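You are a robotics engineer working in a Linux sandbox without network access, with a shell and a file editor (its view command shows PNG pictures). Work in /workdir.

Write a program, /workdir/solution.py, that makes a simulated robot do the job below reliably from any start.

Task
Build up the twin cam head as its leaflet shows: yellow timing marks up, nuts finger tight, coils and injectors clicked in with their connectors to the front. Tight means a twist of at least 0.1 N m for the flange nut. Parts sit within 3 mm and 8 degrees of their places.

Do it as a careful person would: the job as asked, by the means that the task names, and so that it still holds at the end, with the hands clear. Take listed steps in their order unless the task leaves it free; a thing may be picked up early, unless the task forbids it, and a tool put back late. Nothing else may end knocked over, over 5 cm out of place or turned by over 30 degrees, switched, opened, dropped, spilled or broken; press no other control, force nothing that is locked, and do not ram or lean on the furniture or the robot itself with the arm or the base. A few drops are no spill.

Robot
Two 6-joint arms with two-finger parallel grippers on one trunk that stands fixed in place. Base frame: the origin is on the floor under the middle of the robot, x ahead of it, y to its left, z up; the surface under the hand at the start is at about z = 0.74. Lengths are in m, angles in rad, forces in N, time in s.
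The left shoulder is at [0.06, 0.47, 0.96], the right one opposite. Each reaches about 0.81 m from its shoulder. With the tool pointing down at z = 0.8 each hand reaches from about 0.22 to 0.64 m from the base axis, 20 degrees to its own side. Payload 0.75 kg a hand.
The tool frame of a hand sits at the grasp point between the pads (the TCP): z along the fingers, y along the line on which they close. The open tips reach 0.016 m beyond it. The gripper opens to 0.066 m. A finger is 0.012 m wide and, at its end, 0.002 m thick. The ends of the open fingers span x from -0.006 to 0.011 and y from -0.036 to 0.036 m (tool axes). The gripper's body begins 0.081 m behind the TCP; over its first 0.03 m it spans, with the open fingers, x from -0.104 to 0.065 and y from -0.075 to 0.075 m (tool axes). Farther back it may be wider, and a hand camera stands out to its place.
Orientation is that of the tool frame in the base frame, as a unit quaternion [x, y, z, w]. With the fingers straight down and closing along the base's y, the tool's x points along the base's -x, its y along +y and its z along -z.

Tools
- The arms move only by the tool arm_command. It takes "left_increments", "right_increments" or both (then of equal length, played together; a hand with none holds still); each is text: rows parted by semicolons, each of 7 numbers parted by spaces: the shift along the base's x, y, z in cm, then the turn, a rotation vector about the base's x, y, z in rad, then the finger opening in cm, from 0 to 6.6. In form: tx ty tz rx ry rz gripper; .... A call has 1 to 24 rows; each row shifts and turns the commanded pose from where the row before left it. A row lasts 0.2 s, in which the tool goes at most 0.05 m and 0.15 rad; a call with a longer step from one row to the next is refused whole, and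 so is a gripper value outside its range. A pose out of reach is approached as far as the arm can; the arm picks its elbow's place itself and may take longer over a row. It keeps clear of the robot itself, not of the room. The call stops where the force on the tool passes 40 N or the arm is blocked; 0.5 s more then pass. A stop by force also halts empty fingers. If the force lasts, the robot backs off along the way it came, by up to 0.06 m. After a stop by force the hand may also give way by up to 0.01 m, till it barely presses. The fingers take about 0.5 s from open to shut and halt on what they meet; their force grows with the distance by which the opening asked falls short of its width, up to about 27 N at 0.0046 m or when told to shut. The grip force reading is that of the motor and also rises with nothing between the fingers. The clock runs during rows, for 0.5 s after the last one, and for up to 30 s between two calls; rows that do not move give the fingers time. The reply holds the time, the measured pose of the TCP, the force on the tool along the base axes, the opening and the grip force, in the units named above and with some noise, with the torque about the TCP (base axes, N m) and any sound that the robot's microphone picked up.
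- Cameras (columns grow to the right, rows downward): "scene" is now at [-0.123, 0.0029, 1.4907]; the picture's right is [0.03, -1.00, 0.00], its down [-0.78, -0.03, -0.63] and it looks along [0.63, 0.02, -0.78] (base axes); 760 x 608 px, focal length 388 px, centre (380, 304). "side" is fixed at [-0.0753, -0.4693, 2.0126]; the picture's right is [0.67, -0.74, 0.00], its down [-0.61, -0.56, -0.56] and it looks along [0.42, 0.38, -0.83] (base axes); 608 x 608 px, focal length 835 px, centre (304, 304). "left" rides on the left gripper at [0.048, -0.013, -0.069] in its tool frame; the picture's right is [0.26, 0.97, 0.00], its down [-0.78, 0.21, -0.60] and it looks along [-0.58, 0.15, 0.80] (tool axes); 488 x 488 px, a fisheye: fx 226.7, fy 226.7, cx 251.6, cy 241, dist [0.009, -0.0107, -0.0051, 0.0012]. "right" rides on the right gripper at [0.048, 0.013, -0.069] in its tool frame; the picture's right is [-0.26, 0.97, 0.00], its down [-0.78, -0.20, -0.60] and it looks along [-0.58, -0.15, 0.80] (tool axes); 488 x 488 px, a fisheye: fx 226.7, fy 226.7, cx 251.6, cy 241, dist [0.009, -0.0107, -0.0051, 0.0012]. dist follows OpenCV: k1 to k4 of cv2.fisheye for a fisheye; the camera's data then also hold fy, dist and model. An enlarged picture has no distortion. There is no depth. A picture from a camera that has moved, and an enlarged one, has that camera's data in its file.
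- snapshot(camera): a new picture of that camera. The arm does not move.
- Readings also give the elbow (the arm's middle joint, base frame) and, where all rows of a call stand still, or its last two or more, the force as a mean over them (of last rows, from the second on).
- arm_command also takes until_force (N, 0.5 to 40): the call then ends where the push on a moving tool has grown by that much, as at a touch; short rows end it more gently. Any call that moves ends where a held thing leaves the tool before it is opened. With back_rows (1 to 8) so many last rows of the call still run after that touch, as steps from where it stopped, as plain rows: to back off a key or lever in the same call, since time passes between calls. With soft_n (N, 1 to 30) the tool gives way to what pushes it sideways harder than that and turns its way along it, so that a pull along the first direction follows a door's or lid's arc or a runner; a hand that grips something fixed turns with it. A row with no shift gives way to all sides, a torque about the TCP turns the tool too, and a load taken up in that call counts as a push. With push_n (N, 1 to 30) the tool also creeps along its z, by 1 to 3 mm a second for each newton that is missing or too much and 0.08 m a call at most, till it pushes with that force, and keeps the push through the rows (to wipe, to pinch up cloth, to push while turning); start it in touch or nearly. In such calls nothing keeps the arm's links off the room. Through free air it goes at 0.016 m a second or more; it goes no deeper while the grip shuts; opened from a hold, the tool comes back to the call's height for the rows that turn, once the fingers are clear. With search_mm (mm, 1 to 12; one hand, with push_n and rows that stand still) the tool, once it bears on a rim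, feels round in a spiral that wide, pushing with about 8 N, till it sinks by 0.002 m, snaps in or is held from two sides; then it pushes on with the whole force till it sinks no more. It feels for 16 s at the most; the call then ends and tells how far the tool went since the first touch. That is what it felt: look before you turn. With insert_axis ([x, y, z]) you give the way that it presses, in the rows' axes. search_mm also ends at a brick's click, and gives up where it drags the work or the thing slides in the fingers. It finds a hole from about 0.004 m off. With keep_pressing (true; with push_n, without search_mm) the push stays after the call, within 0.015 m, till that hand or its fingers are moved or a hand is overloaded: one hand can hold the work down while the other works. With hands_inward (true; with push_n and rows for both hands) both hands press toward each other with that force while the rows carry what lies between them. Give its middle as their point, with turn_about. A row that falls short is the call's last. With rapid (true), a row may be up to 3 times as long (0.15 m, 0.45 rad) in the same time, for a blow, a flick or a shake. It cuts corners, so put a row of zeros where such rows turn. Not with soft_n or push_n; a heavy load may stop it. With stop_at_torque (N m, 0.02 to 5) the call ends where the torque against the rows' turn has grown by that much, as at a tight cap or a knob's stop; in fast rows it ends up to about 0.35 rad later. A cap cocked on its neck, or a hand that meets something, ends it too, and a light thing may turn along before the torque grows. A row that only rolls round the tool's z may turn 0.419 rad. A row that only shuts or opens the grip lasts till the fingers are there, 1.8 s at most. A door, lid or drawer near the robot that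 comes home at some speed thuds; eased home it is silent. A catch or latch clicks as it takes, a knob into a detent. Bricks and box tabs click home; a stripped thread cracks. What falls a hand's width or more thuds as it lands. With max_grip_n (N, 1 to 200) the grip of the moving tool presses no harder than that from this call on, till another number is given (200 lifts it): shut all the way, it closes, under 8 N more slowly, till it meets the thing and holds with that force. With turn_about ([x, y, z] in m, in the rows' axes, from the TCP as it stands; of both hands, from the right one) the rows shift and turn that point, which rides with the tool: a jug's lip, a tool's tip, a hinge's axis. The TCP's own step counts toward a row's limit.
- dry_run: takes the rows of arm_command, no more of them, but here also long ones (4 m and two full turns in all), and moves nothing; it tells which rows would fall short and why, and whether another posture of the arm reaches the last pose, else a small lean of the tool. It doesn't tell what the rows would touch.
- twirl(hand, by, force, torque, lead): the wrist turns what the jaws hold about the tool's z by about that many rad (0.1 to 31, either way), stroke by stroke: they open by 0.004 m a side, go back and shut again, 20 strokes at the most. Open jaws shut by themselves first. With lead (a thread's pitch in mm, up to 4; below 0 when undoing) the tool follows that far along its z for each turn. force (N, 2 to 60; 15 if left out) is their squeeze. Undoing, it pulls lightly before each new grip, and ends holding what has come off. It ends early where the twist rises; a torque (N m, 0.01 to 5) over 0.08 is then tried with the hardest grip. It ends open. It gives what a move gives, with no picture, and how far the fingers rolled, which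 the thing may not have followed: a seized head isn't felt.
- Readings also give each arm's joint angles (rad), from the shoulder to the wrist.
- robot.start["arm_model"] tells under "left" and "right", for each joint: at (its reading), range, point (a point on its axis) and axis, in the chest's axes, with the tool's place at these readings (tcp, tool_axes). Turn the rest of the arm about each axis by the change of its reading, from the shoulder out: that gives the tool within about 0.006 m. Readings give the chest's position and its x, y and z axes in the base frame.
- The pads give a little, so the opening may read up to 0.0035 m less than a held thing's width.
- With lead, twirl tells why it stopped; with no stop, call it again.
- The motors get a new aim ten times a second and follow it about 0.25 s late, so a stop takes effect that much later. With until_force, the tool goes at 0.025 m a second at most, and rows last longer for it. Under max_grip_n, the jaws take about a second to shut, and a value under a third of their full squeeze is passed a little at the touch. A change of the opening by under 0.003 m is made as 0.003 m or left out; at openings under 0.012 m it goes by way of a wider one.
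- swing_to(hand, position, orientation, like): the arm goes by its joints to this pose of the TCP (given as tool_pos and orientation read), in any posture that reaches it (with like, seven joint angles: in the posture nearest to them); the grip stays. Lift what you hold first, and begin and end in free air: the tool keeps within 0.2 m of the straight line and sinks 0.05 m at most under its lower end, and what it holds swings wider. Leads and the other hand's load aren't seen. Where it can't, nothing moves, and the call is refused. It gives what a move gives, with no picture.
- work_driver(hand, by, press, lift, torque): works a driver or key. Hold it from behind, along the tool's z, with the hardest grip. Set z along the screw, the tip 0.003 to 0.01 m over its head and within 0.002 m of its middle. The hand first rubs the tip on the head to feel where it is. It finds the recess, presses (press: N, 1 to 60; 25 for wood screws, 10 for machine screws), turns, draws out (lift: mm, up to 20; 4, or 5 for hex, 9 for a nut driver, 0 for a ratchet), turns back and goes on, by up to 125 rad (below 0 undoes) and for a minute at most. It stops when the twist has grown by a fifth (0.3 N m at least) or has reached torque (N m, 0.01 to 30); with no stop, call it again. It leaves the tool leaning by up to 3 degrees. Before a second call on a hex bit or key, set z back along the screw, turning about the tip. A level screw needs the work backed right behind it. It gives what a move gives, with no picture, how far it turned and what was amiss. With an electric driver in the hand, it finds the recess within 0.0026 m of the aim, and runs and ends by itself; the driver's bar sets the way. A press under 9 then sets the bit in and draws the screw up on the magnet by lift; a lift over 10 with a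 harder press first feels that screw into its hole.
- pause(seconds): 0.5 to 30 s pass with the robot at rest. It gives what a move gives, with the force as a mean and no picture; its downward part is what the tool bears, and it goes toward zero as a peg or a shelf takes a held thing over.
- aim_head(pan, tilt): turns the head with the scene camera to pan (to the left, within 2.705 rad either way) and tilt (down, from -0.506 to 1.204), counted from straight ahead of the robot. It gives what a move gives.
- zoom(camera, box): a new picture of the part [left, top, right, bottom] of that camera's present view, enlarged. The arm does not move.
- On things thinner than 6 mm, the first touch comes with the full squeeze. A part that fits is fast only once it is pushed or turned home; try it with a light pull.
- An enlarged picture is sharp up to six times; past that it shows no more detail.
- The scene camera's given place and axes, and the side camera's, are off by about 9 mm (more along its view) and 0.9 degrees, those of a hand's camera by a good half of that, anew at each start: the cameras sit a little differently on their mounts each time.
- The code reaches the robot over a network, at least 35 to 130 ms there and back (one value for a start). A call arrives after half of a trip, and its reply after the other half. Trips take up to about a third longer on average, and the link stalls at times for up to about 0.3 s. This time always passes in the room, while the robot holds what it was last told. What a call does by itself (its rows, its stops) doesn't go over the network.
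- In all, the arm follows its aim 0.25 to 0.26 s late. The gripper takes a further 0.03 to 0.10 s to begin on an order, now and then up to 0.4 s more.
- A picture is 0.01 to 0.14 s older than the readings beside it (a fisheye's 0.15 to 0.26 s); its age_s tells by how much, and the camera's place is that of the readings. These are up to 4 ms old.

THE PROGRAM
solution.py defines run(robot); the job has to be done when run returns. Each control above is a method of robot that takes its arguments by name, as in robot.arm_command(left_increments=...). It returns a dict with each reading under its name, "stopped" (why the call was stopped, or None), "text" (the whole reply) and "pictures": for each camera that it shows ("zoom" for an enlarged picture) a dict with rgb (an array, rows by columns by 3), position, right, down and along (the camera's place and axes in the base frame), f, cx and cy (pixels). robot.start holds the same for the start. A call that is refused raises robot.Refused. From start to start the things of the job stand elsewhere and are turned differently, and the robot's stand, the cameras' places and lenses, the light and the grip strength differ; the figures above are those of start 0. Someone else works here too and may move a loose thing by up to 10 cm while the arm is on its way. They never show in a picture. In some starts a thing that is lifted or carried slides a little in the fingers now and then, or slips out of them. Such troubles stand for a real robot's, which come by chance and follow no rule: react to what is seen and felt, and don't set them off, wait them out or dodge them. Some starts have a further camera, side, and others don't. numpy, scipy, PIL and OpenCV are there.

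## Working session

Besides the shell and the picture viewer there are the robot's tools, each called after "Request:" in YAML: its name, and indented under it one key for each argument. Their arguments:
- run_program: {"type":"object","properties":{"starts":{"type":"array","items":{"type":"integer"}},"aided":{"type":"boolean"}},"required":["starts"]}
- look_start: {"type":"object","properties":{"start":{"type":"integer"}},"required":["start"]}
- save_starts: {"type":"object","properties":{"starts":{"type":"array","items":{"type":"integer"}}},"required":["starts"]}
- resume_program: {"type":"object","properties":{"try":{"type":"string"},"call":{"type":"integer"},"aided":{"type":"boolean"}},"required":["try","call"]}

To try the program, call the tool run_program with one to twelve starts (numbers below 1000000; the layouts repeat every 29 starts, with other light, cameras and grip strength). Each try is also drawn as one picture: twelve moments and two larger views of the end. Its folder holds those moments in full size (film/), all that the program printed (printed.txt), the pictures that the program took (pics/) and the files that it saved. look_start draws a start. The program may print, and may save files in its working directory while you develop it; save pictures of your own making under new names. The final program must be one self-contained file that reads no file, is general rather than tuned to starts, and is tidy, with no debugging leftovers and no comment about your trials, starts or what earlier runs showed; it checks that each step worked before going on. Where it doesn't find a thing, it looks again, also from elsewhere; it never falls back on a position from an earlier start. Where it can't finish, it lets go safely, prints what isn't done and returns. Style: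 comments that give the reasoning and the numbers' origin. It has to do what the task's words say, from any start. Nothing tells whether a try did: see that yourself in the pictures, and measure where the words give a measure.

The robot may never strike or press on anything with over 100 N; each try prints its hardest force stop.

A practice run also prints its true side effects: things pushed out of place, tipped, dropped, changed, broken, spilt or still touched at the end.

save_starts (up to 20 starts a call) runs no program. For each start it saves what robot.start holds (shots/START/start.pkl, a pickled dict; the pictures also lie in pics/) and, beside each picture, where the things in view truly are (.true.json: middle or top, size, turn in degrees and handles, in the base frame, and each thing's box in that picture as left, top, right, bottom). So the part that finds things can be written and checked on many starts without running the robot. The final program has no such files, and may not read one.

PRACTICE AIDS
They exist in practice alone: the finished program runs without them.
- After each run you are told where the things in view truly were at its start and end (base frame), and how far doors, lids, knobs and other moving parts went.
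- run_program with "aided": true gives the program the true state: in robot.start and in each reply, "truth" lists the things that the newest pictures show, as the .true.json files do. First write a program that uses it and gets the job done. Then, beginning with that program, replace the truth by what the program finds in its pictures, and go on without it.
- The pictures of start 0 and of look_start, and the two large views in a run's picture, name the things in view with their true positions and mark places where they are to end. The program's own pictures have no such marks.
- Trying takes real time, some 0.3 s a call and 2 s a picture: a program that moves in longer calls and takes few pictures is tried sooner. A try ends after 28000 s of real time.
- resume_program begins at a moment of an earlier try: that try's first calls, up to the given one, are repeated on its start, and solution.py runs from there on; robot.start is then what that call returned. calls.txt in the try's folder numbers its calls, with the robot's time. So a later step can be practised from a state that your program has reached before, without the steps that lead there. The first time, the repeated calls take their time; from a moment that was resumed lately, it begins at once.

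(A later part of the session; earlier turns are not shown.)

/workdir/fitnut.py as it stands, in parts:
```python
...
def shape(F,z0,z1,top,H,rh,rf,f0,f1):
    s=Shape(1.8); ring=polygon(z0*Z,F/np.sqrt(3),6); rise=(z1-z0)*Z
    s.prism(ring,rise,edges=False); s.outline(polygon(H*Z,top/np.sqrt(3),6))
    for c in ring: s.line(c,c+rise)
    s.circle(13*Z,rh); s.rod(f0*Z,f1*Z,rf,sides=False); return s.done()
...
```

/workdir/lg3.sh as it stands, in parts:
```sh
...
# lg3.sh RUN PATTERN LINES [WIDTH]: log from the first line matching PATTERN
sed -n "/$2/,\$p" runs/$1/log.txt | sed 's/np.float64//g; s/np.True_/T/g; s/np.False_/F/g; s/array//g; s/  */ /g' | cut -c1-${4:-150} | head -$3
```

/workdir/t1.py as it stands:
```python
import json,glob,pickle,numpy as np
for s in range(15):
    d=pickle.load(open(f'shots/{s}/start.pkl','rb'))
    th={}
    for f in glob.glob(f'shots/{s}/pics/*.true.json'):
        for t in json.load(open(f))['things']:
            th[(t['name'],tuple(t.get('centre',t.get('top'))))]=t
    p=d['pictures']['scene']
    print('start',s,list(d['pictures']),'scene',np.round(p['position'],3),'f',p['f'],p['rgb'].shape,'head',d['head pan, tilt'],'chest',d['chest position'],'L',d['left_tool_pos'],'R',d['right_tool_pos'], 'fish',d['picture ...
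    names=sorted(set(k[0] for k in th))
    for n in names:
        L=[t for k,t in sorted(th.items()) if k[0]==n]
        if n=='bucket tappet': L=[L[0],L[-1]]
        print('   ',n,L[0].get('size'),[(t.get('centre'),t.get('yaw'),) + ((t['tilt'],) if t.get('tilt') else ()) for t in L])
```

```bash
cd /workdir && grep -n "=====\|TROUBLE\|LOST" runs/053_start30/log.txt | sed 's/np.float64//g; s/array//g; s/  */ /g' | cut -c1-200 | sed -n 9,60p
```

```text
228:===== fit_camshaft [-45. 0. 110.] attempt 0 t 469.6 call 287
236: LOST camshaft [ 563.55 -165.16 806.16 -0.15 28.66 0.77] stopped in row 6 (right hand): the held thing left the tool; the commanded pose is now the measured one None t 498.1
237:TROUBLE the camshaft slipped out of the fingers ('v026', ([ 619., -183., 781.]), [(([ 602., -182., 785.]), 45, -90.0), (([ 683., -180., 773.]), 0, -90.0)])
238:===== fit_camshaft [-45. 0. 110.] attempt 1 t 498.1 call 302
278:TROUBLE the left arm was stopped on its way ('v037', ([540., 98., 884.]), [(([541., 95., 875.]), 3, -88.0), (([ 683., -180., 773.]), 0, -90.0)])
279:===== fit_camshaft [-45. 0. 110.] attempt 2 t 613.4 call 356
289:TROUBLE the left arm was stopped on its way ('v039', ([538., 94., 893.]), [(([539., 95., 886.]), 4, -93.0), (([ 683., -180., 773.]), 0, -90.0)])
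290:===== fit_camshaft [-45. 0. 110.] attempt 3 t 626.6 call 362
292: LOST camshaft [453.06 177.48 863.55 -0.07 0.92 4.18] stopped in row 7 (left hand): the held thing left the tool; the commanded pose is now the measured one None t 633.9
293:TROUBLE the camshaft slipped out of the fingers ('v040', ([466., 164., 774.]), [(([404., 115., 761.]), 167, -85.0), (([ 683., -180., 773.]), 0, -90.0)])
294:===== fit_camshaft [-45. 0. 110.] attempt 4 t 633.9 call 366
354:===== fit_camshaft [ 45. 0. 110.] attempt 0 t 767.5 call 439
394:===== fit_bridge [ -0. -95. 110.] attempt 0 t 873.0 call 490
408:TROUBLE something is in the way of the bridge ('v061', ([350., -13., 754.]), [(([355., -9., 750.]), 2, -122.0), (([ 557., -137., 749.]), 0, 0.0)])
409:===== fit_bridge [ -0. -95. 110.] attempt 1 t 903.0 call 509
415:TROUBLE something is in the way of the bridge ('v063', ([351., -12., 755.]), [(([358., -7., 749.]), 2, -122.0), (([ 557., -137., 749.]), 0, 0.0)])
416:===== fit_bridge [ -0. -95. 110.] attempt 2 t 913.4 call 517
422:TROUBLE something is in the way of the bridge ('v065', ([352., -12., 754.]), [(([360., -4., 750.]), 2, -123.0), (([ 557., -137., 749.]), 0, 0.0)])
423:===== fit_bridge [ -0. -95. 110.] attempt 3 t 923.8 call 525
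442: LOST bridge [351.25 9.69 766.55 0.16 -0.04 -31.31] stopped in row 7 (left hand): the held thing left the tool; the commanded pose is now the measured one None t 965.4
443:TROUBLE the bridge slipped out of the fingers ('v074', ([361., -4., 748.]), [(([359., -5., 749.]), 0, -116.0), (([ 557., -137., 749.]), 0, 0.0)])
444:===== fit_bridge [ -0. -95. 110.] attempt 4 t 965.4 call 555
449:TROUBLE no hand can get at the bridge ('v077', ([373., -3., 728.]), [(([359., -5., 749.]), 0, -116.0), (([ 557., -137., 749.]), 0, 0.0)])
450:===== fit_bridge [ -0. -95. 110.] attempt 5 t 970.0 call 559
454:TROUBLE no hand can get at the bridge ('v079', ([373., -3., 728.]), [(([359., -5., 749.]), 0, -116.0), (([ 557., -137., 749.]), 0, 0.0)])
455:===== fit_bridge [ -0. -95. 110.] attempt 6 t 970.0 call 561
459:TROUBLE no hand can get at the bridge ('v081', ([373., -3., 728.]), [(([359., -5., 749.]), 0, -116.0), (([ 557., -137., 749.]), 0, 0.0)])
460:===== fit_bridge [ -0. -95. 110.] attempt 7 t 970.0 call 563
464:TROUBLE no hand can get at the bridge ('v083', ([373., -3., 728.]), [(([359., -5., 749.]), 0, -116.0), (([ 557., -137., 749.]), 0, 0.0)])
465:===== fit_bridge [ -0. -95. 110.] attempt 8 t 970.0 call 565
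469:TROUBLE no hand can get at the bridge ('v085', ([373., -3., 728.]), [(([359., -5., 749.]), 0, -116.0), (([ 557., -137., 749.]), 0, 0.0)])
470:===== fit_bridge [ -0. -95. 110.] attempt 9 t 970.0 call 567
474:TROUBLE no hand can get at the bridge ('v087', ([373., -3., 728.]), [(([359., -5., 749.]), 0, -116.0), (([ 557., -137., 749.]), 0, 0.0)])
```

```bash
cd /workdir && sed -n '394,449p' runs/053_start30/log.txt | sed 's/np.float64//g; s/array//g; s/  */ /g' | grep -v "guess [0-9]" | cut -c1-190; grep -n "found\|level" runs/053_start30/log.txt | head -12 | sed 's/  */ /g'
```

```text
===== fit_bridge [ -0. -95. 110.] attempt 0 t 873.0 call 490
 [v058] spot bridge 0.90 [ 0.01 -0.06 -0.02 0.02 0.04 -0.02]
 grasp bridge left merit -1.11 tool [ 0.17 0. -0.98] [1.58 0. 8.28]
 grasp bridge right merit 0.84 tool [ 0. 0. -1.] [0. 0. 6.]
 [v059] look bridge marks 0.74 part 0.97 0.97 [ 0.76 0.48 -0.04 -0.04 0.01 -0.27] hand [-0.03 0.08 0.11 -0.01 0.03 -0.01]
 at [ 0.32 -0.31 1.24 0. -0.13 0.32]
 grip 17.7 [ 0.69 -0.39 1.25 -0.08 -0.31 0.16] 28.4
 lifted [ 2.37 0.82 27.22 0.02 -0.52 0.19] [-0.8 -0.4 -5. ] t 891.8 call 502
 put down bridge 21 [340. 0. 740.] lean 0 tool [-0. -0.01 -1. ]
 [v060] look bridge marks 0.65 part 0.90 0.90 [ 0.52 0.1 0.31 -0.14 0.33 0.02] hand [-0.34 -0.03 -0.2 0.16 -0.01 0.01]
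 lower [ 0.05 0.66 5.21 -0.24 -0.02 -0.13] 3.1
 lower [ 0.04 0.74 5.13 -0.23 -0.02 -0.12] 3.3
TROUBLE something is in the way of the bridge ('v061', ([350., -13., 754.]), [(([355., -9., 750.]), 2, -122.0), (([ 557., -137., 749.]), 0, 0.0)])
===== fit_bridge [ -0. -95. 110.] attempt 1 t 903.0 call 509
 put down bridge 22 [340. 0. 740.] lean 0 tool [ 0.01 -0.01 -1. ]
 [v062] look bridge marks 0.63 part 0.90 0.90 [-0.26 -0.08 -0.01 -0.29 0.89 0.01] hand [-0.4 -0.1 -0.14 0.14 0. 0.03]
 lower [ 0.13 0.32 6.45 -0.41 0.04 -0.05] 4.8
 lower [ 0.94 1.57 6.36 -0.03 -0.25 0.06] 7.6
TROUBLE something is in the way of the bridge ('v063', ([351., -12., 755.]), [(([358., -7., 749.]), 2, -122.0), (([ 557., -137., 749.]), 0, 0.0)])
===== fit_bridge [ -0. -95. 110.] attempt 2 t 913.4 call 517
 put down bridge 22 [340. 0. 740.] lean 0 tool [ 0.02 -0.01 -1. ]
 [v064] look bridge marks 0.63 part 0.89 0.89 [-0.34 -0.06 -0.19 -0.12 1.32 0.07] hand [-0.17 -0.21 -0.4 0.12 -0.03 0.02]
 lower [ 1.03 1.17 5.73 0.07 -0.08 -0.17] 2.5
 lower [ 1.81 1.83 5.18 0.23 -0.2 -0.18] 2.9
TROUBLE something is in the way of the bridge ('v065', ([352., -12., 754.]), [(([360., -4., 750.]), 2, -123.0), (([ 557., -137., 749.]), 0, 0.0)])
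===== fit_bridge [ -0. -95. 110.] attempt 3 t 923.8 call 525
 put down bridge 21 [340. 0. 740.] lean 0 tool [ 0.04 -0.02 -1. ]
 [v066] look bridge marks 0.66 part 0.90 0.90 [-0.12 -0.05 -0.18 -0.13 0.45 0.09] hand [-0.25 -0.1 -0.27 0.14 -0.03 0.02]
 lower [ 1.3 1.48 7.22 0.68 -0.35 0.04] 0.7
 lower [ 1.54 1.92 4.79 0.81 -0.41 0.04] 4.1
 lower [ 1.8 1.89 4.31 0.81 -0.41 0.03] 4.7
 [v067] spot bridge 0.81 [ 0.01 0.05 -0.04 0.02 0.03 -0.01]
 [v068] spot nut 0.65 [-0.29 -0.02 -0. -0. -0. -1.86]
 [v069] spot nut 0.81 [ 0.21 0.35 -0. -0. -0. 5.39]
 [v070] spot nut 0.75 [ 0.14 0.07 -0. 0.01 -0.01 5.92]
 [v071] spot nut 0.72 [ 1.61 -0.58 0.02 0.01 0.01 -6.13]
 [v072] spot bridge 0.97 [ 8.11 8.09 0.01 -0.01 0. -1.87]
 grasp bridge left merit 0.95 tool [ 0.17 0. -0.98] [1.58 0. 8.28]
 grasp bridge left merit 0.60 tool [ 0.72 0. -0.69] [-17.22 0. 10.88]
 [v073] look bridge marks None part 0.82 0.82 [ 0.49 0.44 -0.65 0.07 -0.05 0.14] hand [0. 0. 0. 0. 0. 0.]
 at [-0.91 -0.19 0.56 -0.08 0.26 -0.03]
 grip 17.7 [-0.5 -0.68 0.29 0.08 0. -0.38] 28.3
 LOST bridge [351.25 9.69 766.55 0.16 -0.04 -31.31] stopped in row 7 (left hand): the held thing left the tool; the commanded pose is now the measured one None t 965.4
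TROUBLE the bridge slipped out of the fingers ('v074', ([361., -4., 748.]), [(([359., -5., 749.]), 0, -116.0), (([ 557., -137., 749.]), 0, 0.0)])
===== fit_bridge [ -0. -95. 110.] attempt 4 t 965.4 call 555
 guess bridge 0.84 0.84 True [362.89 11.15 728.31] lean 16
 [v075] FOUND bridge 0.84 True [362.89 11.15 728.31] z [-0.16 -0.22 0.96] ('v076', ([373., -3., 728.]), [(([359., -5., 749.]), 0, -116.0), (([ 557., -137., 749.]), 0, 0.0)])
 grasp bridge left merit -4.42 tool [ 0.47 0. -0.88] [3.53 0. 9.88]
 grasp bridge right merit -4.67 tool [ 0. 0. -1.] [20. 0. 6.]
TROUBLE no hand can get at the bridge ('v077', ([373., -3., 728.]), [(([359., -5., 749.]), 0, -116.0), (([ 557., -137., 749.]), 0, 0.0)])
1:level head 0.86 [583.42 141.1 740. -0. 0. 0.94]
2:level tray 0.87 [535.99 419.71 740. -0. -0. 1.01]
3:level stand 0.87 [639.97 422.2 740. -0. -0. 1.01]
4:level cradle 0.88 [ 644.3 -166.18 740. -0. 0. 0.98]
5:found bridge [ 430.81 -154.98 740. -0. -0. 55.01]
6:found bridge [ 556.78 -137.41 740. -0. -0. -89.97]
7:found nut [ 540.49 -296.98 740. -0. -0. -13.91]
8:found nut [ 370.43 -285.24 740. -0. -0. -30.73]
9:found nut [ 543.13 -244.09 740. -0. -0. 1.47]
10:found nut [ 619.14 -342.07 740. -0. -0. 16.4 ]
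296: not found camshaft 0.50 False [453.02 179.64 774.07] z [0.02 0. 1. ] ('v041', array([466., 164., 774.]), [(array([404., 115., 761.]), 167, -85.0), (array([ 683., -180., 773.]), 0, -90.0)])
```

```bash
cd /workdir && grep -n "=====\|TROUBLE\|LOST\|FAILED" runs/053_start8/log.txt | sed 's/np.float64//g; s/array//g; s/  */ /g' | cut -c1-170 | sed -n 14,80p
```

```text
483:===== fit_nut [-70. -95. 135.] attempt 0 t 1274.6 call 711
506:TROUBLE the nut is not where it was ('v074', ([352., -0., 746.]), [(([425., -12., 746.]), 0, -126.0), (([ 494., -292., 746.]), 0, -63.0)])
507:===== fit_nut [-70. -95. 135.] attempt 1 t 1322.5 call 741
521:TROUBLE no hand can get at the nut ('v079', ([625., -79., 761.]), [(([665., 30., 875.]), 0, -72.0), (([425., -12., 746.]), 0, -126.0)])
522:===== fit_nut [-70. -95. 135.] attempt 2 t 1328.2 call 756
527:TROUBLE no hand can get at the nut ('v081', ([625., -79., 761.]), [(([665., 30., 875.]), 0, -72.0), (([425., -12., 746.]), 0, -126.0)])
528:===== fit_nut [-70. -95. 135.] attempt 3 t 1328.2 call 758
535:TROUBLE no hand can get at the nut ('v085', ([625., -79., 761.]), [(([665., 30., 875.]), 0, -72.0), (([425., -12., 746.]), 0, -126.0)])
536:===== fit_nut [-70. -95. 135.] attempt 4 t 1328.2 call 762
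541:TROUBLE no hand can get at the nut ('v087', ([625., -79., 761.]), [(([665., 30., 875.]), 0, -72.0), (([425., -12., 746.]), 0, -126.0)])
542:===== fit_nut [-70. -95. 135.] attempt 5 t 1328.2 call 764
547:TROUBLE no hand can get at the nut ('v089', ([625., -79., 761.]), [(([665., 30., 875.]), 0, -72.0), (([425., -12., 746.]), 0, -126.0)])
548:===== fit_nut [-70. -95. 135.] attempt 6 t 1328.2 call 766
553:TROUBLE no hand can get at the nut ('v091', ([625., -79., 761.]), [(([665., 30., 875.]), 0, -72.0), (([425., -12., 746.]), 0, -126.0)])
554:===== fit_nut [-70. -95. 135.] attempt 7 t 1328.2 call 768
559:TROUBLE no hand can get at the nut ('v093', ([625., -79., 761.]), [(([665., 30., 875.]), 0, -72.0), (([425., -12., 746.]), 0, -126.0)])
560:===== fit_nut [-70. -95. 135.] attempt 8 t 1328.2 call 770
565:TROUBLE no hand can get at the nut ('v095', ([625., -79., 761.]), [(([665., 30., 875.]), 0, -72.0), (([425., -12., 746.]), 0, -126.0)])
566:===== fit_nut [-70. -95. 135.] attempt 9 t 1328.2 call 772
571:TROUBLE no hand can get at the nut ('v097', ([625., -79., 761.]), [(([665., 30., 875.]), 0, -72.0), (([425., -12., 746.]), 0, -126.0)])
572:FAILED 13 the nut could not be fitted
574:===== fit_nut [ 70. 95. 135.] attempt 0 t 1328.2 call 774
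658:===== fit_nut [-70. 95. 136.] attempt 0 t 1660.2 call 908
758:===== click_in [-100. -44. 110.] attempt 0 t 1974.6 call 1058
765: LOST injector [644.19 489.82 829.76 0.28 0.97 0.32] None None t 1990.2
766:TROUBLE the injector slipped out of the fingers ('v132', ([650., 485., 775.]), [])
767:===== click_in [-100. -44. 110.] attempt 1 t 1990.2 call 1069
788:TROUBLE the injector is not where it was ('v138', ([642., 502., 766.]), [])
789:===== click_in [-100. -44. 110.] attempt 2 t 2019.5 call 1092
869:TROUBLE the fingers do not get to the injector ('v156', ([401., 333., 742.]), [])
870:===== click_in [-100. -44. 110.] attempt 3 t 2162.2 call 1197
958:TROUBLE no hand can get at the injector ('v177', ([405., 338., 748.]), [])
959:===== click_in [-100. -44. 110.] attempt 4 t 2290.1 call 1284
982:TROUBLE the fingers do not get to the injector ('v184', ([405., 337., 744.]), [])
983:===== click_in [-100. -44. 110.] attempt 5 t 2335.0 call 1318
1006:TROUBLE no hand can get at the injector ('v191', ([406., 337., 739.]), [])
1007:===== click_in [-100. -44. 110.] attempt 6 t 2362.9 call 1342
1030:TROUBLE the fingers do not get to the injector ('v197', ([406., 338., 742.]), [])
1031:===== click_in [-100. -44. 110.] attempt 7 t 2416.0 call 1372
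1074:TROUBLE the fingers do not get to the injector ('v207', ([405., 338., 744.]), [])
1075:===== click_in [-100. -44. 110.] attempt 8 t 2501.3 call 1417
1108:TROUBLE the fingers do not get to the injector ('v217', ([407., 337., 743.]), [])
1109:===== click_in [-100. -44. 110.] attempt 9 t 2559.6 call 1459
1186:TROUBLE the fingers do not get to the injector ('v236', ([402., 338., 744.]), [])
1187:FAILED 16 the injector could not be fitted
```

```bash
cd /workdir && sed -n '758,900p' runs/053_start8/log.txt | sed 's/np.float64//g; s/array//g; s/  */ /g' | grep -v "guess [0-9]" | cut -c1-165
```

```text
===== click_in [-100. -44. 110.] attempt 0 t 1974.6 call 1058
 grasp injector left merit 1.00 tool [ 0.42 0. -0.91] [ 3.63 0. -23.31]
 grasp injector left merit 0.93 tool [ 0.42 0. -0.91] [ 3.63 0. -23.31]
 [v131] look injector marks 0.73 part 0.76 0.83 [-0.52 -0.03 0.73 0.12 1.06 -0.61] hand [ 0.11 -0.24 0. 0.11 -0.06 -0.01]
 at [-0.19 0.45 0.97 -0.3 -0.01 0.2 ]
 grip 16.4 [ 0.72 0.34 0.87 -0.35 0.11 0.24] 33.3
 LOST injector [644.19 489.82 829.76 0.28 0.97 0.32] None None t 1990.2
TROUBLE the injector slipped out of the fingers ('v132', ([650., 485., 775.]), [])
===== click_in [-100. -44. 110.] attempt 1 t 1990.2 call 1069
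 guess injector 0.14 0.14 False [638.27 488.79 775.34] lean 1
 not found injector 0.55 False [638.33 489.22 775.34] z [ 0.01 -0.01 1. ] ('v133', ([650., 485., 775.]), [])
 guess injector 0.36 0.29 False [ 703.45 -113.68 742.09] lean 90
 guess injector 0.21 0.21 False [ 614.15 -262.2 760.09] lean 90
 guess injector 0.50 0.50 False [684.56 286.58 742.09] lean 90
 guess injector 0.32 0.32 False [ 701.44 -113.92 742.09] lean 90
 guess injector 0.23 0.23 False [ 609.75 -261.7 760.09] lean 90
 guess injector 0.18 0.18 False [ 703.53 -224.36 742.09] lean 90
 not found injector 0.55 False [638.33 489.22 775.34] z [ 0.01 -0.01 1. ] ('v134', ([650., 485., 775.]), [])
 guess injector 0.60 0.60 False [630.88 506.07 766.27] lean 90
 [v135] guess injector 0.56 0.55 False [695.45 463.51 748.27] lean 90
 guess injector 0.56 0.56 False [653.49 467.54 766.27] lean 90
 guess injector 0.56 0.56 False [697.46 502.8 748.27] lean 90
 guess injector 0.51 0.51 False [642.47 483.89 766.27] lean 90
 FOUND injector 0.60 False [630.88 506.07 766.27] z [ 0.01 -1. -0. ] ('v136', ([642., 502., 766.]), [])
 grasp injector left merit -1.00 tool [ 0.42 0. -0.91] [ 3.63 0. -23.31]
 righting injector left 103 tool [-0. 0.03 -1. ] lean 90
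 [v137] look injector marks 0.7 part 0.24 0.24 [10.72 -7.75 3.3 -4.6 0.16 -2.75] hand [ 0.06 -0.13 -0.13 -0.02 0.05 -0.03]
TROUBLE the injector is not where it was ('v138', ([642., 502., 766.]), [])
===== click_in [-100. -44. 110.] attempt 2 t 2019.5 call 1092
 [v139] spot injector 0.19 [ 4.32 -11.97 -0.06 0.11 0. -0.64]
 guess injector 0.15 0.15 False [635.57 508.15 766.27] lean 90
 not found injector 0.55 False [630.88 506.07 766.27] z [ 0.01 -1. -0. ] ('v140', ([642., 502., 766.]), [])
 guess injector 0.36 0.30 False [ 703.46 -113.69 742.09] lean 90
 guess injector 0.49 0.49 False [685.07 286.59 742.09] lean 90
 guess injector 0.71 0.71 True [512.9 392.26 752.1 ] lean 86
 [v141] guess injector 0.22 0.22 False [ 614.05 -262.18 760.09] lean 90
 guess injector 0.32 0.32 False [ 701.44 -113.91 742.09] lean 90
 guess injector 0.23 0.23 False [ 609.83 -261.72 760.09] lean 90
 FOUND injector 0.71 True [512.9 392.26 752.1 ] z [-0.97 0.25 0.07] ('v142', ([524., 389., 752.]), [])
 grasp injector left merit -1.12 tool [ 0.71 0. -0.71] [ 2.83 0. -22.17]
 righting injector left 125 tool [ 0.1 -0.03 -0.99] lean 86
 [v143] look injector marks 0.82 part 0.66 0.69 [ 2.29 3.66 2.54 -1.29 -0.7 -2.57] hand [ 0.04 -0.24 -0.03 0.09 -0.07 0.11]
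 at [-0.56 0.11 -0.1 0.04 -0.81 0.04]
 grip 16.4 [-0.56 0.33 -0.11 0.09 -0.81 0.03] 33.1
 lifted [-1.77 1.22 22.97 0.38 -0.63 0.15] [-0.8 0. -5.4] t 2051.3 call 1116
 put down injector 114 [400.78 309.51 748.46] lean 90 tool [-0.03 0.18 -0.98]
 [v144] look injector marks None part 0.70 0.73 [ 0.37 -0.19 0.2 0.23 0.49 1.53] hand [0. 0. 0. 0. 0. 0.]
 lower [-2.19 0.9 4.23 -0.05 0.43 -0.19] 1.5
 lower [-2.41 0.96 1.34 -0.01 0.52 -0.02] 3.1
 lower [-1.79 1.1 0.35 0.01 0.36 0.04] 8.2
 lower [-1.4 0.99 0.35 0.04 0.28 0.05] 11.0
 guess injector 0.69 0.69 False [388.35 341.89 747.97] lean 90
 [v145] FOUND injector 0.69 False [388.35 341.89 747.97] z [ 0.14 -0.99 0. ] ('v146', ([399., 339., 748.]), [])
 guess injector 0.37 0.30 False [ 703.47 -113.69 742.09] lean 90
 guess injector 0.52 0.52 False [685.33 286.6 742.09] lean 90
 guess injector 0.21 0.21 False [ 614.09 -262.19 760.09] lean 90
 guess injector 0.32 0.32 False [ 701.44 -113.92 742.09] lean 90
 guess injector 0.23 0.23 False [ 609.72 -261.71 760.09] lean 90
 guess injector 0.18 0.18 False [ 703.52 -224.44 742.09] lean 90
 FOUND injector 0.69 False [388.35 341.89 747.97] z [ 0.14 -0.99 0. ] ('v147', ([399., 339., 748.]), [])
 grasp injector left merit -0.28 tool [ 0.71 0. -0.71] [ 2.83 0. -22.17]
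 righting injector left 43 tool [-0.08 0.52 -0.85] lean 90
 [v148] look injector marks 0.77 part 0.59 0.61 [ -2.87 -10.74 -0.65 5.59 -1.15 -15.34] hand [-0.02 -0.04 0.1 -0. 0.02 0.01]
 grasp injector left merit -0.32 tool [ 0.57 0. -0.82] [ 3.28 0. -22.71]
 righting injector left 331 tool [-0. 0.03 -1. ] lean 95
 [v149] look injector marks 0.71 part 0.50 0.61 [-0.11 4.86 0.11 0.82 0.44 5.04] hand [ 0.17 0.08 -0.31 -0.04 -0.06 -0.03]
 at [ 0.24 0.01 0.98 -0.37 -1.1 -0.03]
 grip 16.4 [ 0.26 0.2 0.77 -0.26 -1.31 0. ] 32.8
 lifted [ 0.73 -0.56 24.93 -0.36 -1.44 -0.22] [ 0.5 0.5 -5. ] t 2104.9 call 1154
 put down injector 90 [421.75 333.98 748.65] lean 90 tool [ 0.07 -0.03 -1. ]
 [v150] look injector marks 0.75 part 0.68 0.71 [ 1.38 2. -0.57 -0.97 2.39 4.92] hand [-0.17 -0.36 0.17 -0.01 0.1 0.03]
 lower [-1.33 0.84 1.85 0.39 0.43 0.01] 2.7
 lower [ 0.7 1.01 0.5 0.05 -0.81 0.63] 10.5
 lower [ 0.8 0.65 0.14 0.12 -0.23 0.45] 9.2
 guess injector 0.45 0.45 False [389.35 338.17 749.95] lean 90
 not found injector 0.55 False [390.8 340.65 749.95] z [ 0.93 -0.37 0. ] ('v151', ([402., 337., 750.]), [])
 guess injector 0.36 0.30 False [ 703.46 -113.69 742.09] lean 90
 guess injector 0.51 0.51 False [684.74 286.59 742.09] lean 90
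 guess injector 0.21 0.21 False [ 614.04 -262.19 760.09] lean 90
 guess injector 0.23 0.23 False [ 609.82 -261.72 760.09] lean 90
 guess injector 0.32 0.32 False [ 701.44 -113.91 742.09] lean 90
 guess injector 0.18 0.18 False [ 703.53 -224.45 742.09] lean 90
 not found injector 0.55 False [390.8 340.65 749.95] z [ 0.93 -0.37 0. ] ('v152', ([402., 337., 750.]), [])
 guess injector 0.62 0.62 False [390.4 337.28 748.27] lean 90
 [v153] guess injector 0.55 0.55 False [400.03 332.39 748.27] lean 90
 guess injector 0.49 0.49 False [383.9 345.89 754.45] lean 90
 guess injector 0.51 0.51 False [379.61 347.58 754.45] lean 90
 guess injector 0.62 0.62 False [390.13 337.63 748.27] lean 90
 FOUND injector 0.62 False [390.4 337.28 748.27] z [ 0.94 -0.35 -0. ] ('v154', ([401., 334., 748.]), [])
 grasp injector left merit -1.05 tool [ 0.41 -0.09 -0.91] [ 3.55 -0.75 -23.31]
 righting injector left 49 tool [-0.5 0.18 -0.85] lean 90
 [v155] look injector marks 0.7 part 0.48 0.52 [ 0.78 -4.92 0. -1.46 2.16 2.78] hand [ 0.07 -0.09 0. 0.01 0.02 0.02]
 at [-0.11 -0.4 7.44 0.15 0.57 0.05]
TROUBLE the fingers do not get to the injector ('v156', ([401., 333., 742.]), [])
===== click_in [-100. -44. 110.] attempt 3 t 2162.2 call 1197
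 [v157] spot nut 0.64 [-0.02 -0.02 -0.01 -0.01 0. 0.02]
 [v158] spot injector 0.57 [ 3.84 0.96 -0. 0.36 1.06 -3.61]
 guess injector 0.54 0.54 True [390.33 337.82 747.57] lean 97
 not found injector 0.55 False [390.52 336.83 742.22] z [ 0.95 -0.31 0.03] ('v159', ([401., 333., 742.]), [])
 guess injector 0.36 0.30 False [ 703.46 -113.69 742.09] lean 90
 guess injector 0.50 0.50 False [684.93 286.59 742.09] lean 90
 guess injector 0.23 0.23 False [ 614.15 -262.21 760.09] lean 90
 guess injector 0.32 0.32 False [ 701.45 -113.91 742.09] lean 90
 guess injector 0.23 0.23 False [ 609.8 -261.72 760.09] lean 90
 guess injector 0.18 0.18 False [ 703.53 -224.51 742.09] lean 90
 not found injector 0.55 False [390.52 336.83 742.22] z [ 0.95 -0.31 0.03] ('v160', ([401., 333., 742.]), [])
 guess injector 0.64 0.64 False [391.47 337.63 748.27] lean 90
 [v161] guess injector 0.56 0.56 False [401.29 331.94 748.27] lean 90
 guess injector 0.48 0.48 False [384.36 346.53 754.45] lean 90
 guess injector 0.40 0.40 False [374.59 323.52 754.45] lean 90
 guess injector 0.51 0.51 False [382.81 349.15 754.45] lean 90
 FOUND injector 0.64 False [391.47 337.63 748.27] z [ 0.9 -0.44 -0. ] ('v162', ([402., 334., 748.]), [])
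 grasp injector left merit -1.06 tool [ 0.41 -0.09 -0.91] [ 3.55 -0.75 -23.31]
 righting injector left 49 tool [-0.48 0.23 -0.85] lean 90
 [v163] look injector marks 0.67 part 0.46 0.48 [ 3.66 -9.83 -1.21 1.43 8.13 3.46] hand [-0.01 0.1 -0.01 -0.04 -0.01 -0.02]
 grasp injector left merit -1.06 tool [ 0.41 -0.09 -0.91] [ 3.55 -0.75 -23.31]
 righting injector left 349 tool [ 0.34 -0.11 -0.93] lean 91
 [v164] look injector marks 0.77 part 0.73 0.72 [-1.31 9.61 -2.87 3.37 -2.78 -1.06] hand [-0.58 -0.1 -0.03 0.09 -0.02 0.04]
 grasp injector left merit -1.10 tool [ 0.41 -0.09 -0.91] [ 3.55 -0.75 -23.31]
 righting injector left 40 tool [-0.56 0.21 -0.8 ] lean 95
```

```bash
cd /workdir/runs/053_start8 && python3 -c "
import cv2,glob,numpy as np
ims=[]
for n in ('v141','v145','v148','v149','v155','v164'):
    im=cv2.imread(glob.glob(n+'_*')[0]); im=im[:, -732:] if im.shape[1]>1000 else im[:,(im.shape[1]-732)//2:][:,:732]
    ims.append(cv2.resize(im,(520,520)))
cv2.imwrite('/workdir/tmp/m.jpg',np.vstack([np.hstack(ims[:3]),np.hstack(ims[3:])]))"
```

```text
(no output)
```

View /workdir/tmp/m.jpg

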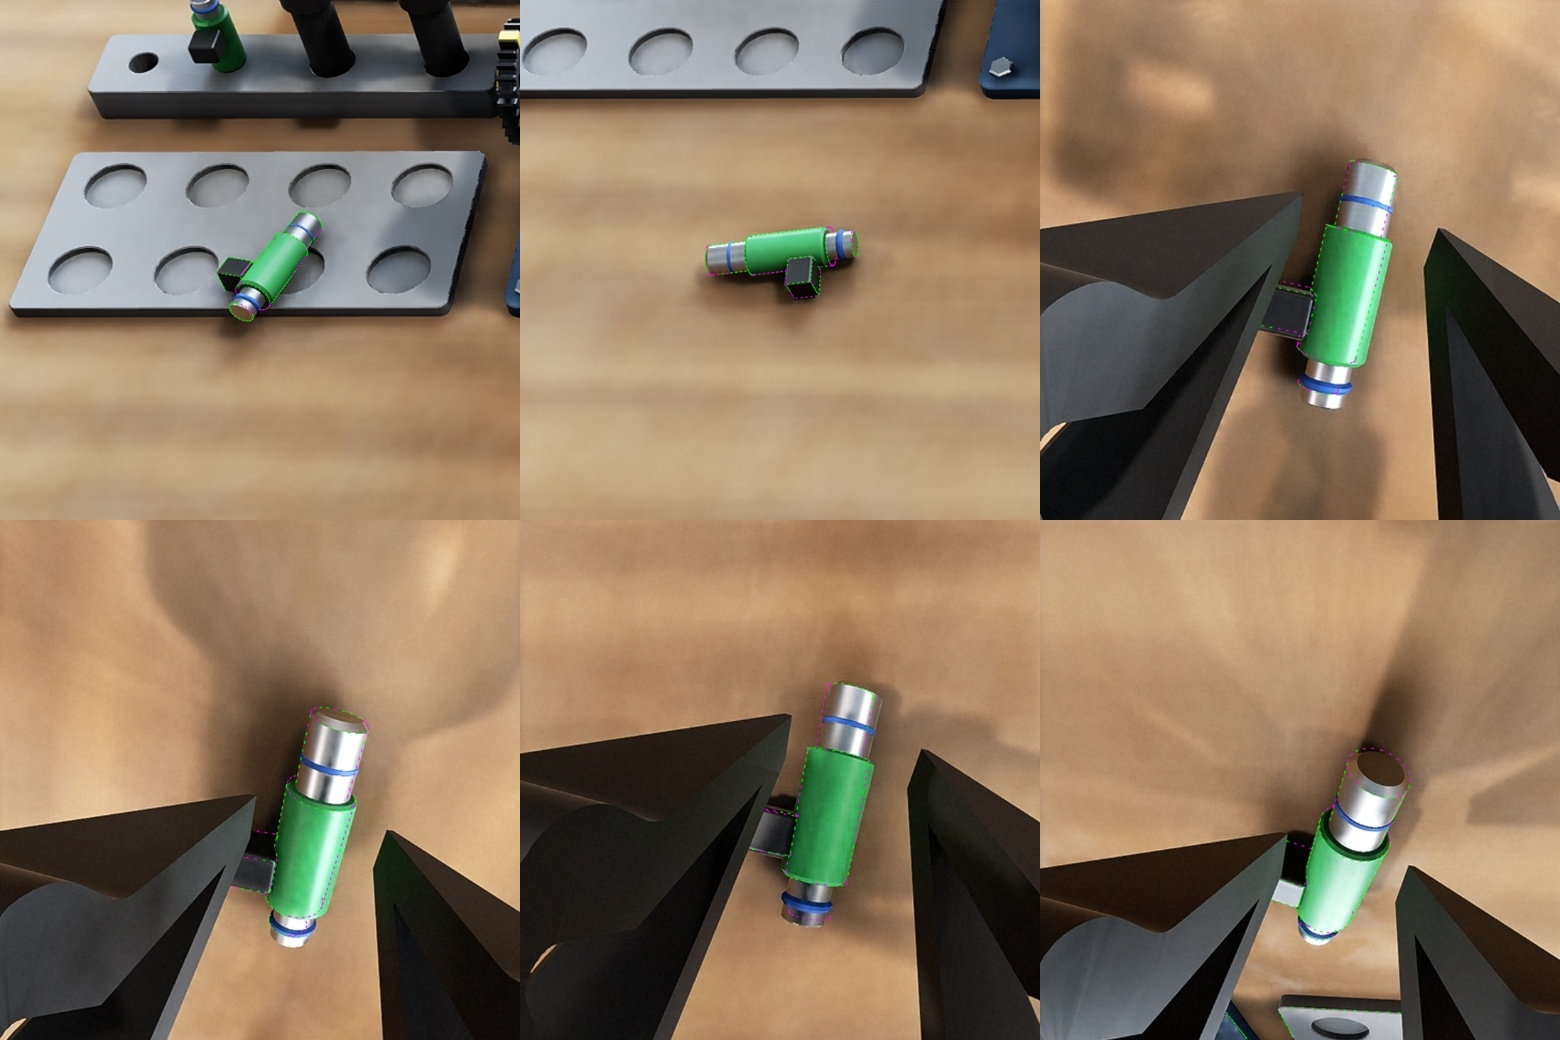

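```bash
cd /workdir && grep -n "fit_nut" runs/053_start33/log.txt | head -3; sed -n '/fit_nut/,$p' runs/053_start33/log.txt | sed 's/np.float64//g; s/array//g; s/  */ /g' | grep -v "guess [0-9]" | cut -c1-150 | sed -n 14,100p
```

```text
371:===== fit_nut [ 70. -95. 135.] attempt 0 t 889.2 call 541
430:===== fit_nut [ 70. -95. 135.] attempt 1 t 979.1 call 602
454:===== fit_nut [ 70. -95. 135.] attempt 2 t 1009.0 call 626
 lower [ 1.33 -0.2 -0.63 0.17 0.11 0.37] 4.3
 [v061] spot nut 0.83 [-0.78 -0.2 -0.01 -0.01 0. 0.07]
 grasp nut left merit 0.62 tool [ 0.81 0. -0.59] [4.28 0. 7.74]
 grasp nut left merit 0.62 tool [ 0.81 0. -0.59] [4.28 0. 7.74]
 [v062] look nut marks 0.87 part 0.88 0.82 [ 0.61 -0.18 0.04 -0.01 0.02 -0.12] hand [-0.05 -0.02 -0.08 -0.02 -0.01 0.01]
 at [ 0.56 -0.1 0.08 -0.46 -0.7 0.1 ]
 grip 12.3 [ 1.49 -0.05 0.25 -0.69 -0.83 0.42] 23.9
 lifted [ 1.67 -0.48 25.26 -0.64 -1.05 0.35] [ 3.9 -4.2 -5.6] t 944.0 call 575
 [v063] look nut marks 0.49 part 0.64 0.69 [ 1. 0.02 0.64 -0.78 4.02 -0.73] hand [ 0.12 0.2 0.08 -0.03 0.09 0.08]
 go miss [ 0.6 -0.32 1.07 -0.12 0.03 0.11]
 poised [-0.47 -0.02 3.03]
 STOPPED stopped in row 4 (left hand): the force on the tool passed its limit at 40 N (the readings are from after the stop); the commanded pose is no
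 down [-1.02 -4.6 -0.58] 0.0
 down [ 1.25 -2.01 -0.04] -0.1
 ENTER False [ 1.05 -1.86 -0.04 -1.72 -1.47 0.36] call 586
 [v064] look nut marks 0.57 part 0.67 0.66 [ 1.5 -0.03 -0.14 0.95 7.31 4.08] hand [-0.07 -0.02 0.04 -0.01 -0.04 -0.04]
 go miss [ 1.3 3.7 -3.1 0.68 0.54 0.67]
 go miss [ 1.13 1.67 1.12 0.2 -0.05 0.16]
 poised [0.5 0.07 0.99]
 down [-0.28 -0.78 -1.89] 4.9
 ENTER True [-0.49 -0.63 -1.89 -0.07 -0.39 -0.46] call 596
 [v065] look nut marks 0.67 part 0.69 0.68 [ 5.46 0.4 0.15 0.35 0.05 -0.03] hand [ 0.19 0.01 -0.06 0.26 0.03 0.4 ]
 ON? [ 4.79 -3.26 0.19 0.94 -0.31 0.49]
TROUBLE the nut is not on its stud ('v066', ([669., 26., 898.]), [(([665., 29., 898.]), 1, -8.0), (([ 561., -290., 746.]), 0, -56.0)])
===== fit_nut [ 70. -95. 135.] attempt 1 t 979.1 call 602
 strokes ((0.5784967102406324), 56) 45.0
 [v067] look nut marks 0.71 part 0.59 0.58 [-1.82 0.19 -0.46 0.67 3.18 -0.24] hand [ 0.25 0.1 -0.12 0.02 0.11 0.22]
 go miss [ 0.56 0.49 0.28 0.24 0.37 -0.17]
 poised [0.55 0.8 5.3 ]
 down [ 0.74 -0.75 -0.95] 3.8
 down [ 0.56 -0.89 -0.96] 4.1
 press [ 1.12 0.42 -1.23] 5.1
 ENTER True [ 0.92 0.56 -1.23 -0.01 -0.59 -0.09] call 620
 [v068] look nut marks 0.68 part 0.61 0.58 [-4.43 -0.54 0.19 -0.48 -2.45 -0.94] hand [-0.12 -0.01 0.06 0.21 0.01 0.06]
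 ON? [-2.21 2.43 1.45 -0.14 -0.37 -0.99]
TROUBLE the nut is not on its stud ('v069', ([662., 30., 902.]), [(([662., 30., 902.]), 3, -9.0), (([ 561., -290., 746.]), 0, -56.0)])
===== fit_nut [ 70. -95. 135.] attempt 2 t 1009.0 call 626
 strokes ((0.5906832693887989), 56) 45.0
 [v070] look nut marks 0.7 part 0.64 0.69 [ 3.08 0.28 -0.35 0.02 1.76 -0.95] hand [ 0.16 0.09 -0.06 -0.01 0.06 0.13]
 go miss [ 0.12 -0.13 1.94 -0.06 0.08 -0.61]
 go miss [-1.14 0.23 -1.06 0.22 0.17 -0.64]
 go miss [-0.75 0.11 -0.75 0.13 0.02 -0.39]
 poised [-0.72 0.62 3.34]
 down [-2.95 0.32 -0.71] -7.2
 down [-2.74 0.72 -0.83] -5.5
 press [-3.81 -0.27 -1.08] 7.1
 ENTER True [-4.01 -0.12 -1.08 1.03 0.99 -1.02] call 646
 SHORT
 [v071] look nut marks 0.7 part 0.74 0.65 [-2.57 -0.32 0.33 -0.01 -2.08 0.23] hand [-0.07 0.01 0.07 0.14 0. 0.09]
 ON? [-6.24 1.24 1.58 0.65 0.19 0.09]
TROUBLE the nut is not on its stud ('v072', ([658., 32., 886.]), [(([658., 32., 886.]), 1, -7.0), (([ 561., -290., 746.]), 0, -56.0)])
===== fit_nut [ 70. -95. 135.] attempt 3 t 1040.8 call 652
TROUBLE the left arm does not reach [659. 38. 890.] ('v073', ([658., 32., 886.]), [(([658., 32., 886.]), 1, -7.0), (([ 561., -290., 746.]), 0, -56.0)]
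===== fit_nut [ 70. -95. 135.] attempt 4 t 1040.8 call 653
 strokes ((0.6006752112927751), 56) 45.0
TROUBLE the left arm does not reach [659. 38. 890.] ('v074', ([658., 32., 886.]), [(([658., 32., 886.]), 1, -7.0), (([ 561., -290., 746.]), 0, -56.0)]
===== fit_nut [ 70. -95. 135.] attempt 5 t 1040.8 call 654
 strokes ((0.6006752112927751), 56) 45.0
TROUBLE the left arm does not reach [659. 38. 890.] ('v075', ([658., 32., 886.]), [(([658., 32., 886.]), 1, -7.0), (([ 561., -290., 746.]), 0, -56.0)]
===== fit_nut [ 70. -95. 135.] attempt 6 t 1040.8 call 655
TROUBLE the left arm does not reach [659. 38. 890.] ('v076', ([658., 32., 886.]), [(([658., 32., 886.]), 1, -7.0), (([ 561., -290., 746.]), 0, -56.0)]
===== fit_nut [ 70. -95. 135.] attempt 7 t 1040.8 call 656
 strokes ((0.6006752112927751), 56) 45.0
TROUBLE the left arm does not reach [659. 38. 890.] ('v077', ([658., 32., 886.]), [(([658., 32., 886.]), 1, -7.0), (([ 561., -290., 746.]), 0, -56.0)]
===== fit_nut [ 70. -95. 135.] attempt 8 t 1040.8 call 657
 strokes ((0.6006752112927751), 56) 45.0
TROUBLE the left arm does not reach [659. 38. 890.] ('v078', ([658., 32., 886.]), [(([658., 32., 886.]), 1, -7.0), (([ 561., -290., 746.]), 0, -56.0)]
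===== fit_nut [ 70. -95. 135.] attempt 9 t 1040.8 call 658
TROUBLE the left arm does not reach [659. 38. 890.] ('v079', ([658., 32., 886.]), [(([658., 32., 886.]), 1, -7.0), (([ 561., -290., 746.]), 0, -56.0)]
FAILED 12 the nut could not be fitted
== checkpoint s12 call 659
===== fit_nut [-70. -95. 135.] attempt 0 t 1040.8 call 659
TROUBLE the left arm does not reach [659. 38. 890.] ('v080', ([ 470., -273., 747.]), [(([ 470., -273., 746.]), 0, -112.0), (([ 561., -290., 746.]), 0,
===== fit_nut [-70. -95. 135.] attempt 1 t 1040.8 call 660
TROUBLE the left arm does not reach [659. 38. 890.] ('v081', ([ 470., -273., 747.]), [(([ 470., -273., 746.]), 0, -112.0), (([ 561., -290., 746.]), 0,
===== fit_nut [-70. -95. 135.] attempt 2 t 1040.8 call 661
TROUBLE the left arm does not reach [659. 38. 890.] ('v082', ([ 470., -273., 747.]), [(([ 470., -273., 746.]), 0, -112.0), (([ 561., -290., 746.]), 0,
===== fit_nut [-70. -95. 135.] attempt 3 t 1040.8 call 662
TROUBLE the left arm does not reach [659. 38. 890.] ('v083', ([ 470., -273., 747.]), [(([ 470., -273., 746.]), 0, -112.0), (([ 561., -290., 746.]), 0,
===== fit_nut [-70. -95. 135.] attempt 4 t 1040.8 call 663
TROUBLE the left arm does not reach [659. 38. 890.] ('v084', ([ 470., -273., 747.]), [(([ 470., -273., 746.]), 0, -112.0), (([ 561., -290., 746.]), 0,
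===== fit_nut [-70. -95. 135.] attempt 5 t 1040.8 call 664
TROUBLE the left arm does not reach [659. 38. 890.] ('v085', ([ 470., -273., 747.]), [(([ 470., -273., 746.]), 0, -112.0), (([ 561., -290., 746.]), 0,
===== fit_nut [-70. -95. 135.] attempt 6 t 1040.8 call 665
TROUBLE the left arm does not reach [659. 38. 890.] ('v086', ([ 470., -273., 747.]), [(([ 470., -273., 746.]), 0, -112.0), (([ 561., -290., 746.]), 0,
===== fit_nut [-70. -95. 135.] attempt 7 t 1040.8 call 666
TROUBLE the left arm does not reach [659. 38. 890.] ('v087', ([ 470., -273., 747.]), [(([ 470., -273., 746.]), 0, -112.0), (([ 561., -290., 746.]), 0,
```

```bash
cd /workdir && for s in runs/053_start*; do echo -n "${s##*start}: "; grep "ON?" $s/log.txt | sed 's/ *ON? //; s/  */ /g' | awk '{gsub(/[\[\]]/,""); printf "(%s %s z%s) ",$1,$2,$3}'; echo; done; sed -n 530,552p runs/053_start42/log.txt | sed 's/np.float64//g; s/array//g; s/  */ /g' | grep -v "guess [0-9]" | cut -c1-150
```

```text
30: 
31: (0.37 -0.24 z0.47) (0.62 -0.38 z0.93) (0.07 0.34 z0.65) 
32: (0.73 -0.36 z-0.34) (0.35 0.12 z0.34) (0.32 -0.06 z0.43) (0.06 0.24 z0.16) 
33: (4.79 -3.26 z0.19) (-2.21 2.43 z1.45) (-6.24 1.24 z1.58) 
34: (4.37 -2.38 z-0.5) (4.69 16.65 z-21.83) (-0.48 -0.67 z1.08) (0.24 0.04 z0.34) (0.39 -0.06 z0.31) (0.07 0.5 z0.26) 
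36: (-0.42 -0.15 z0.17) (0.13 -0.01 z0.19) (0.13 0.18 z0.47) (0.02 0.37 z0.36) 
38: (0.88 -0.25 z-0.28) (0. 0.09 z0.39) (0.74 -0.14 z0.24) (0.36 0.47 z0.34) 
39: (0.77 -0.37 z-0.) (0.29 -0.01 z0.25) (0.32 -0.36 z0.5) (0.31 0.31 z0.44) 
42: (5.32 -3.52 z-0.56) (3.72 -2.43 z1.79) (0.27 -0.39 z-1.33) (0.18 -0.57 z0.15) (0.3 -0.26 z0.45) (0.15 -0.14 z0.58) 
43: (0.02 0.32 z0.41) (0.51 -0.05 z0.18) (0.09 0.44 z0.14) 
6: (0.54 -0.59 z0.4) (0.28 -0.5 z0.07) (0.37 -0.12 z0.35) (0.04 0.01 z0.65) 
8: (0.8 -1.02 z0.3) (-0.08 -0.42 z0.65) (0.1 -0.08 z0.57) 
===== fit_nut [ 70. -95. 136.] attempt 2 t 1203.6 call 704
 strokes ((0.6009976540217739), 56) 45.0
 [v085] look nut marks 0.71 part 0.60 0.63 [ 6.61 0.82 -0.67 0.21 0.08 -0.96] hand [ 0.11 -0.03 -0.11 0.12 0.04 0.13]
 go miss [-0.71 0.74 0.65 -0. 0.23 0.11]
 poised [ 0.3 -0.17 2.4 ]
 down [ 0.65 -0.08 -2.01] 2.3
 ENTER True [ 0.45 0.07 -2.01 -1. -1.39 -0.06] call 713
 [v086] look nut marks 0.69 part 0.67 0.67 [ 0.28 0. -0.03 -0.02 -0.03 -0.26] hand [ 0.04 -0.13 0.04 0.27 -0.1 0.32]
 ON? [ 0.27 -0.39 -1.33 -0.91 -0.99 -0.52]
 stroke 25 w 12.3 h 7.4 t 1221.3 back [-1.51 -2.24 0.77]
TROUBLE the fingers missed the nut ('v087', ([665., 30., 882.]), [(([864., 71., 750.]), 99, 75.0), (([ 544., -257., 746.]), 0, -103.0)])
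```

```bash
cd /workdir && cat tmp/t1.py | head -40; cat replay.py; cat tmp/t6.py
```

```text
import sys,time; sys.path.insert(0,'/workdir'); import os; os.chdir('/workdir/tmp')
import solution as S; from replay import Replay
from solution import *
S.log=print
r=Replay('050_start8'); c=S.restore(r,'/workdir/runs/050_start8/ck_cal.pkl')
for p in c.injectors+c.coils: p.socket=p.T[:3,3]
for part,T in ((c.bridges[0],turn(90*DEG*X)),(c.nuts[0],turn(100*DEG*X))):
    part.shape=type(part).shape; h=part.T
    for yaw,spot in ((0,(440,400)),(90,(440,400)),(-90,(440,400)),(30,(340,0))):
        part.T=part.on_bench(turn(yaw*DEG*Z)@T,spot); t=time.time()
        for k in range(4):
            try: arm,g=c.righting_move(part)
            except Trouble as e: print(e); break
            a,P=c.resting(arm,part,g,c.free_spot(arm,part)); print('    ->',round(a),P[:3,3].round(),'lean',round(lean_of(P)/DEG),'yaw',round(yaw_of(P)/DEG),(P@g)[:3,2].round(2),'%.0fs'%(time.time()-t)); part.T=P
            if lean_of(P)<40*DEG: break
    part.T=h
"""Replays a try's recorded replies."""
import pickle,cv2,numpy as np,os
class Replay:
    def __init__(s,run,n=0):
        s.dir=f'/workdir/runs/{run}'; s.L={d['n']:d for d in pickle.load(open(s.dir+'/log.pkl','rb'))[1:]}; s.first=min(s.L)-1; s.n=n
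        fs=sorted((f for f in os.listdir(s.dir+'/pics') if f.endswith('png') and not f.startswith('000_')),key=lambda f:int(f.split('_')[0])); ks=[n for n in sorted(s.L) if s.L[n]['pictures']]; s.F=dict(zip(ks[::-1],fs[::-1]))
        s.start={'truth':1}; s.Refused=Exception; s.strict=True
    def __getattr__(s,name):
        if name.startswith('_'): raise AttributeError(name)
        def call(**kw):
            s.n+=1; d=dict(s.L[s.n]); assert d['call']==name,(s.n,d['call'],name)
            if s.strict and name=='arm_command': assert all(len(d['kw'].get(k,''))//12==len(v)//12 for k,v in kw.items() if k.endswith('ments')),(s.n,kw,d['kw'])
            d['pictures']={k:dict(p,rgb=cv2.imread(f'{s.dir}/pics/{s.F[s.n]}')[...,::-1].copy()) for k,p in d['pictures'].items()}
            return d
        return call
# dump every likeliest() call of run 053 from the nut steps on
import sys,time,glob,copy,os; sys.path.insert(0,'/workdir'); sys.path.insert(0,'/workdir/old'); os.chdir('/workdir/tmp')
import solution_053 as S; from replay import Replay
import pickle,numpy as np
S.log=lambda *a,**k:None; S.note=lambda **k:None; S.show=lambda *a:None
ol=S.likeliest
class Stop(Exception): pass
for st in sys.argv[1:]:
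  run='053_start'+st
  for k in (12,13,14,15):
    p='/workdir/runs/%s/ck_s%02d.pkl'%(run,k-1)
    if not os.path.exists(p): continue
    r=Replay(run); r.strict=False; c=S.restore(r,p); S.CELL[0]=c; seen=[0]
    def lk(view,part,doubts,obstacles):
        if part.parent is c.left.hand:
            seen[0]+=1
            with open('nl/%s_%d_%d.pkl'%(st,k,seen[0]),'wb') as f:
                ob=[S.Body(b.name,b.world,b.shape) for b in obstacles if np.linalg.norm(b.world[:3,3]-part.centre)<250]
                pickle.dump(dict(rgb=view.rgb,f=view.f,centre=view.centre,dist=view.dist,cam=view.camera.T,hand=c.left.hand.T,T=part.T,obs=[(b.name,b.T) for b in ob],width=c.left.width),f)
        return ol(view,part,doubts,obstacles)
    S.likeliest=lk
    def rd(*a): raise Stop
    S.Job.run_down=rd
    step,part,seat=c.steps()[k]
    try: c.free_hands(); c.find(part); step(part,seat)
    except (Stop,S.Trouble,AssertionError) as e: print(run,k,seen,repr(e)[:60])
```

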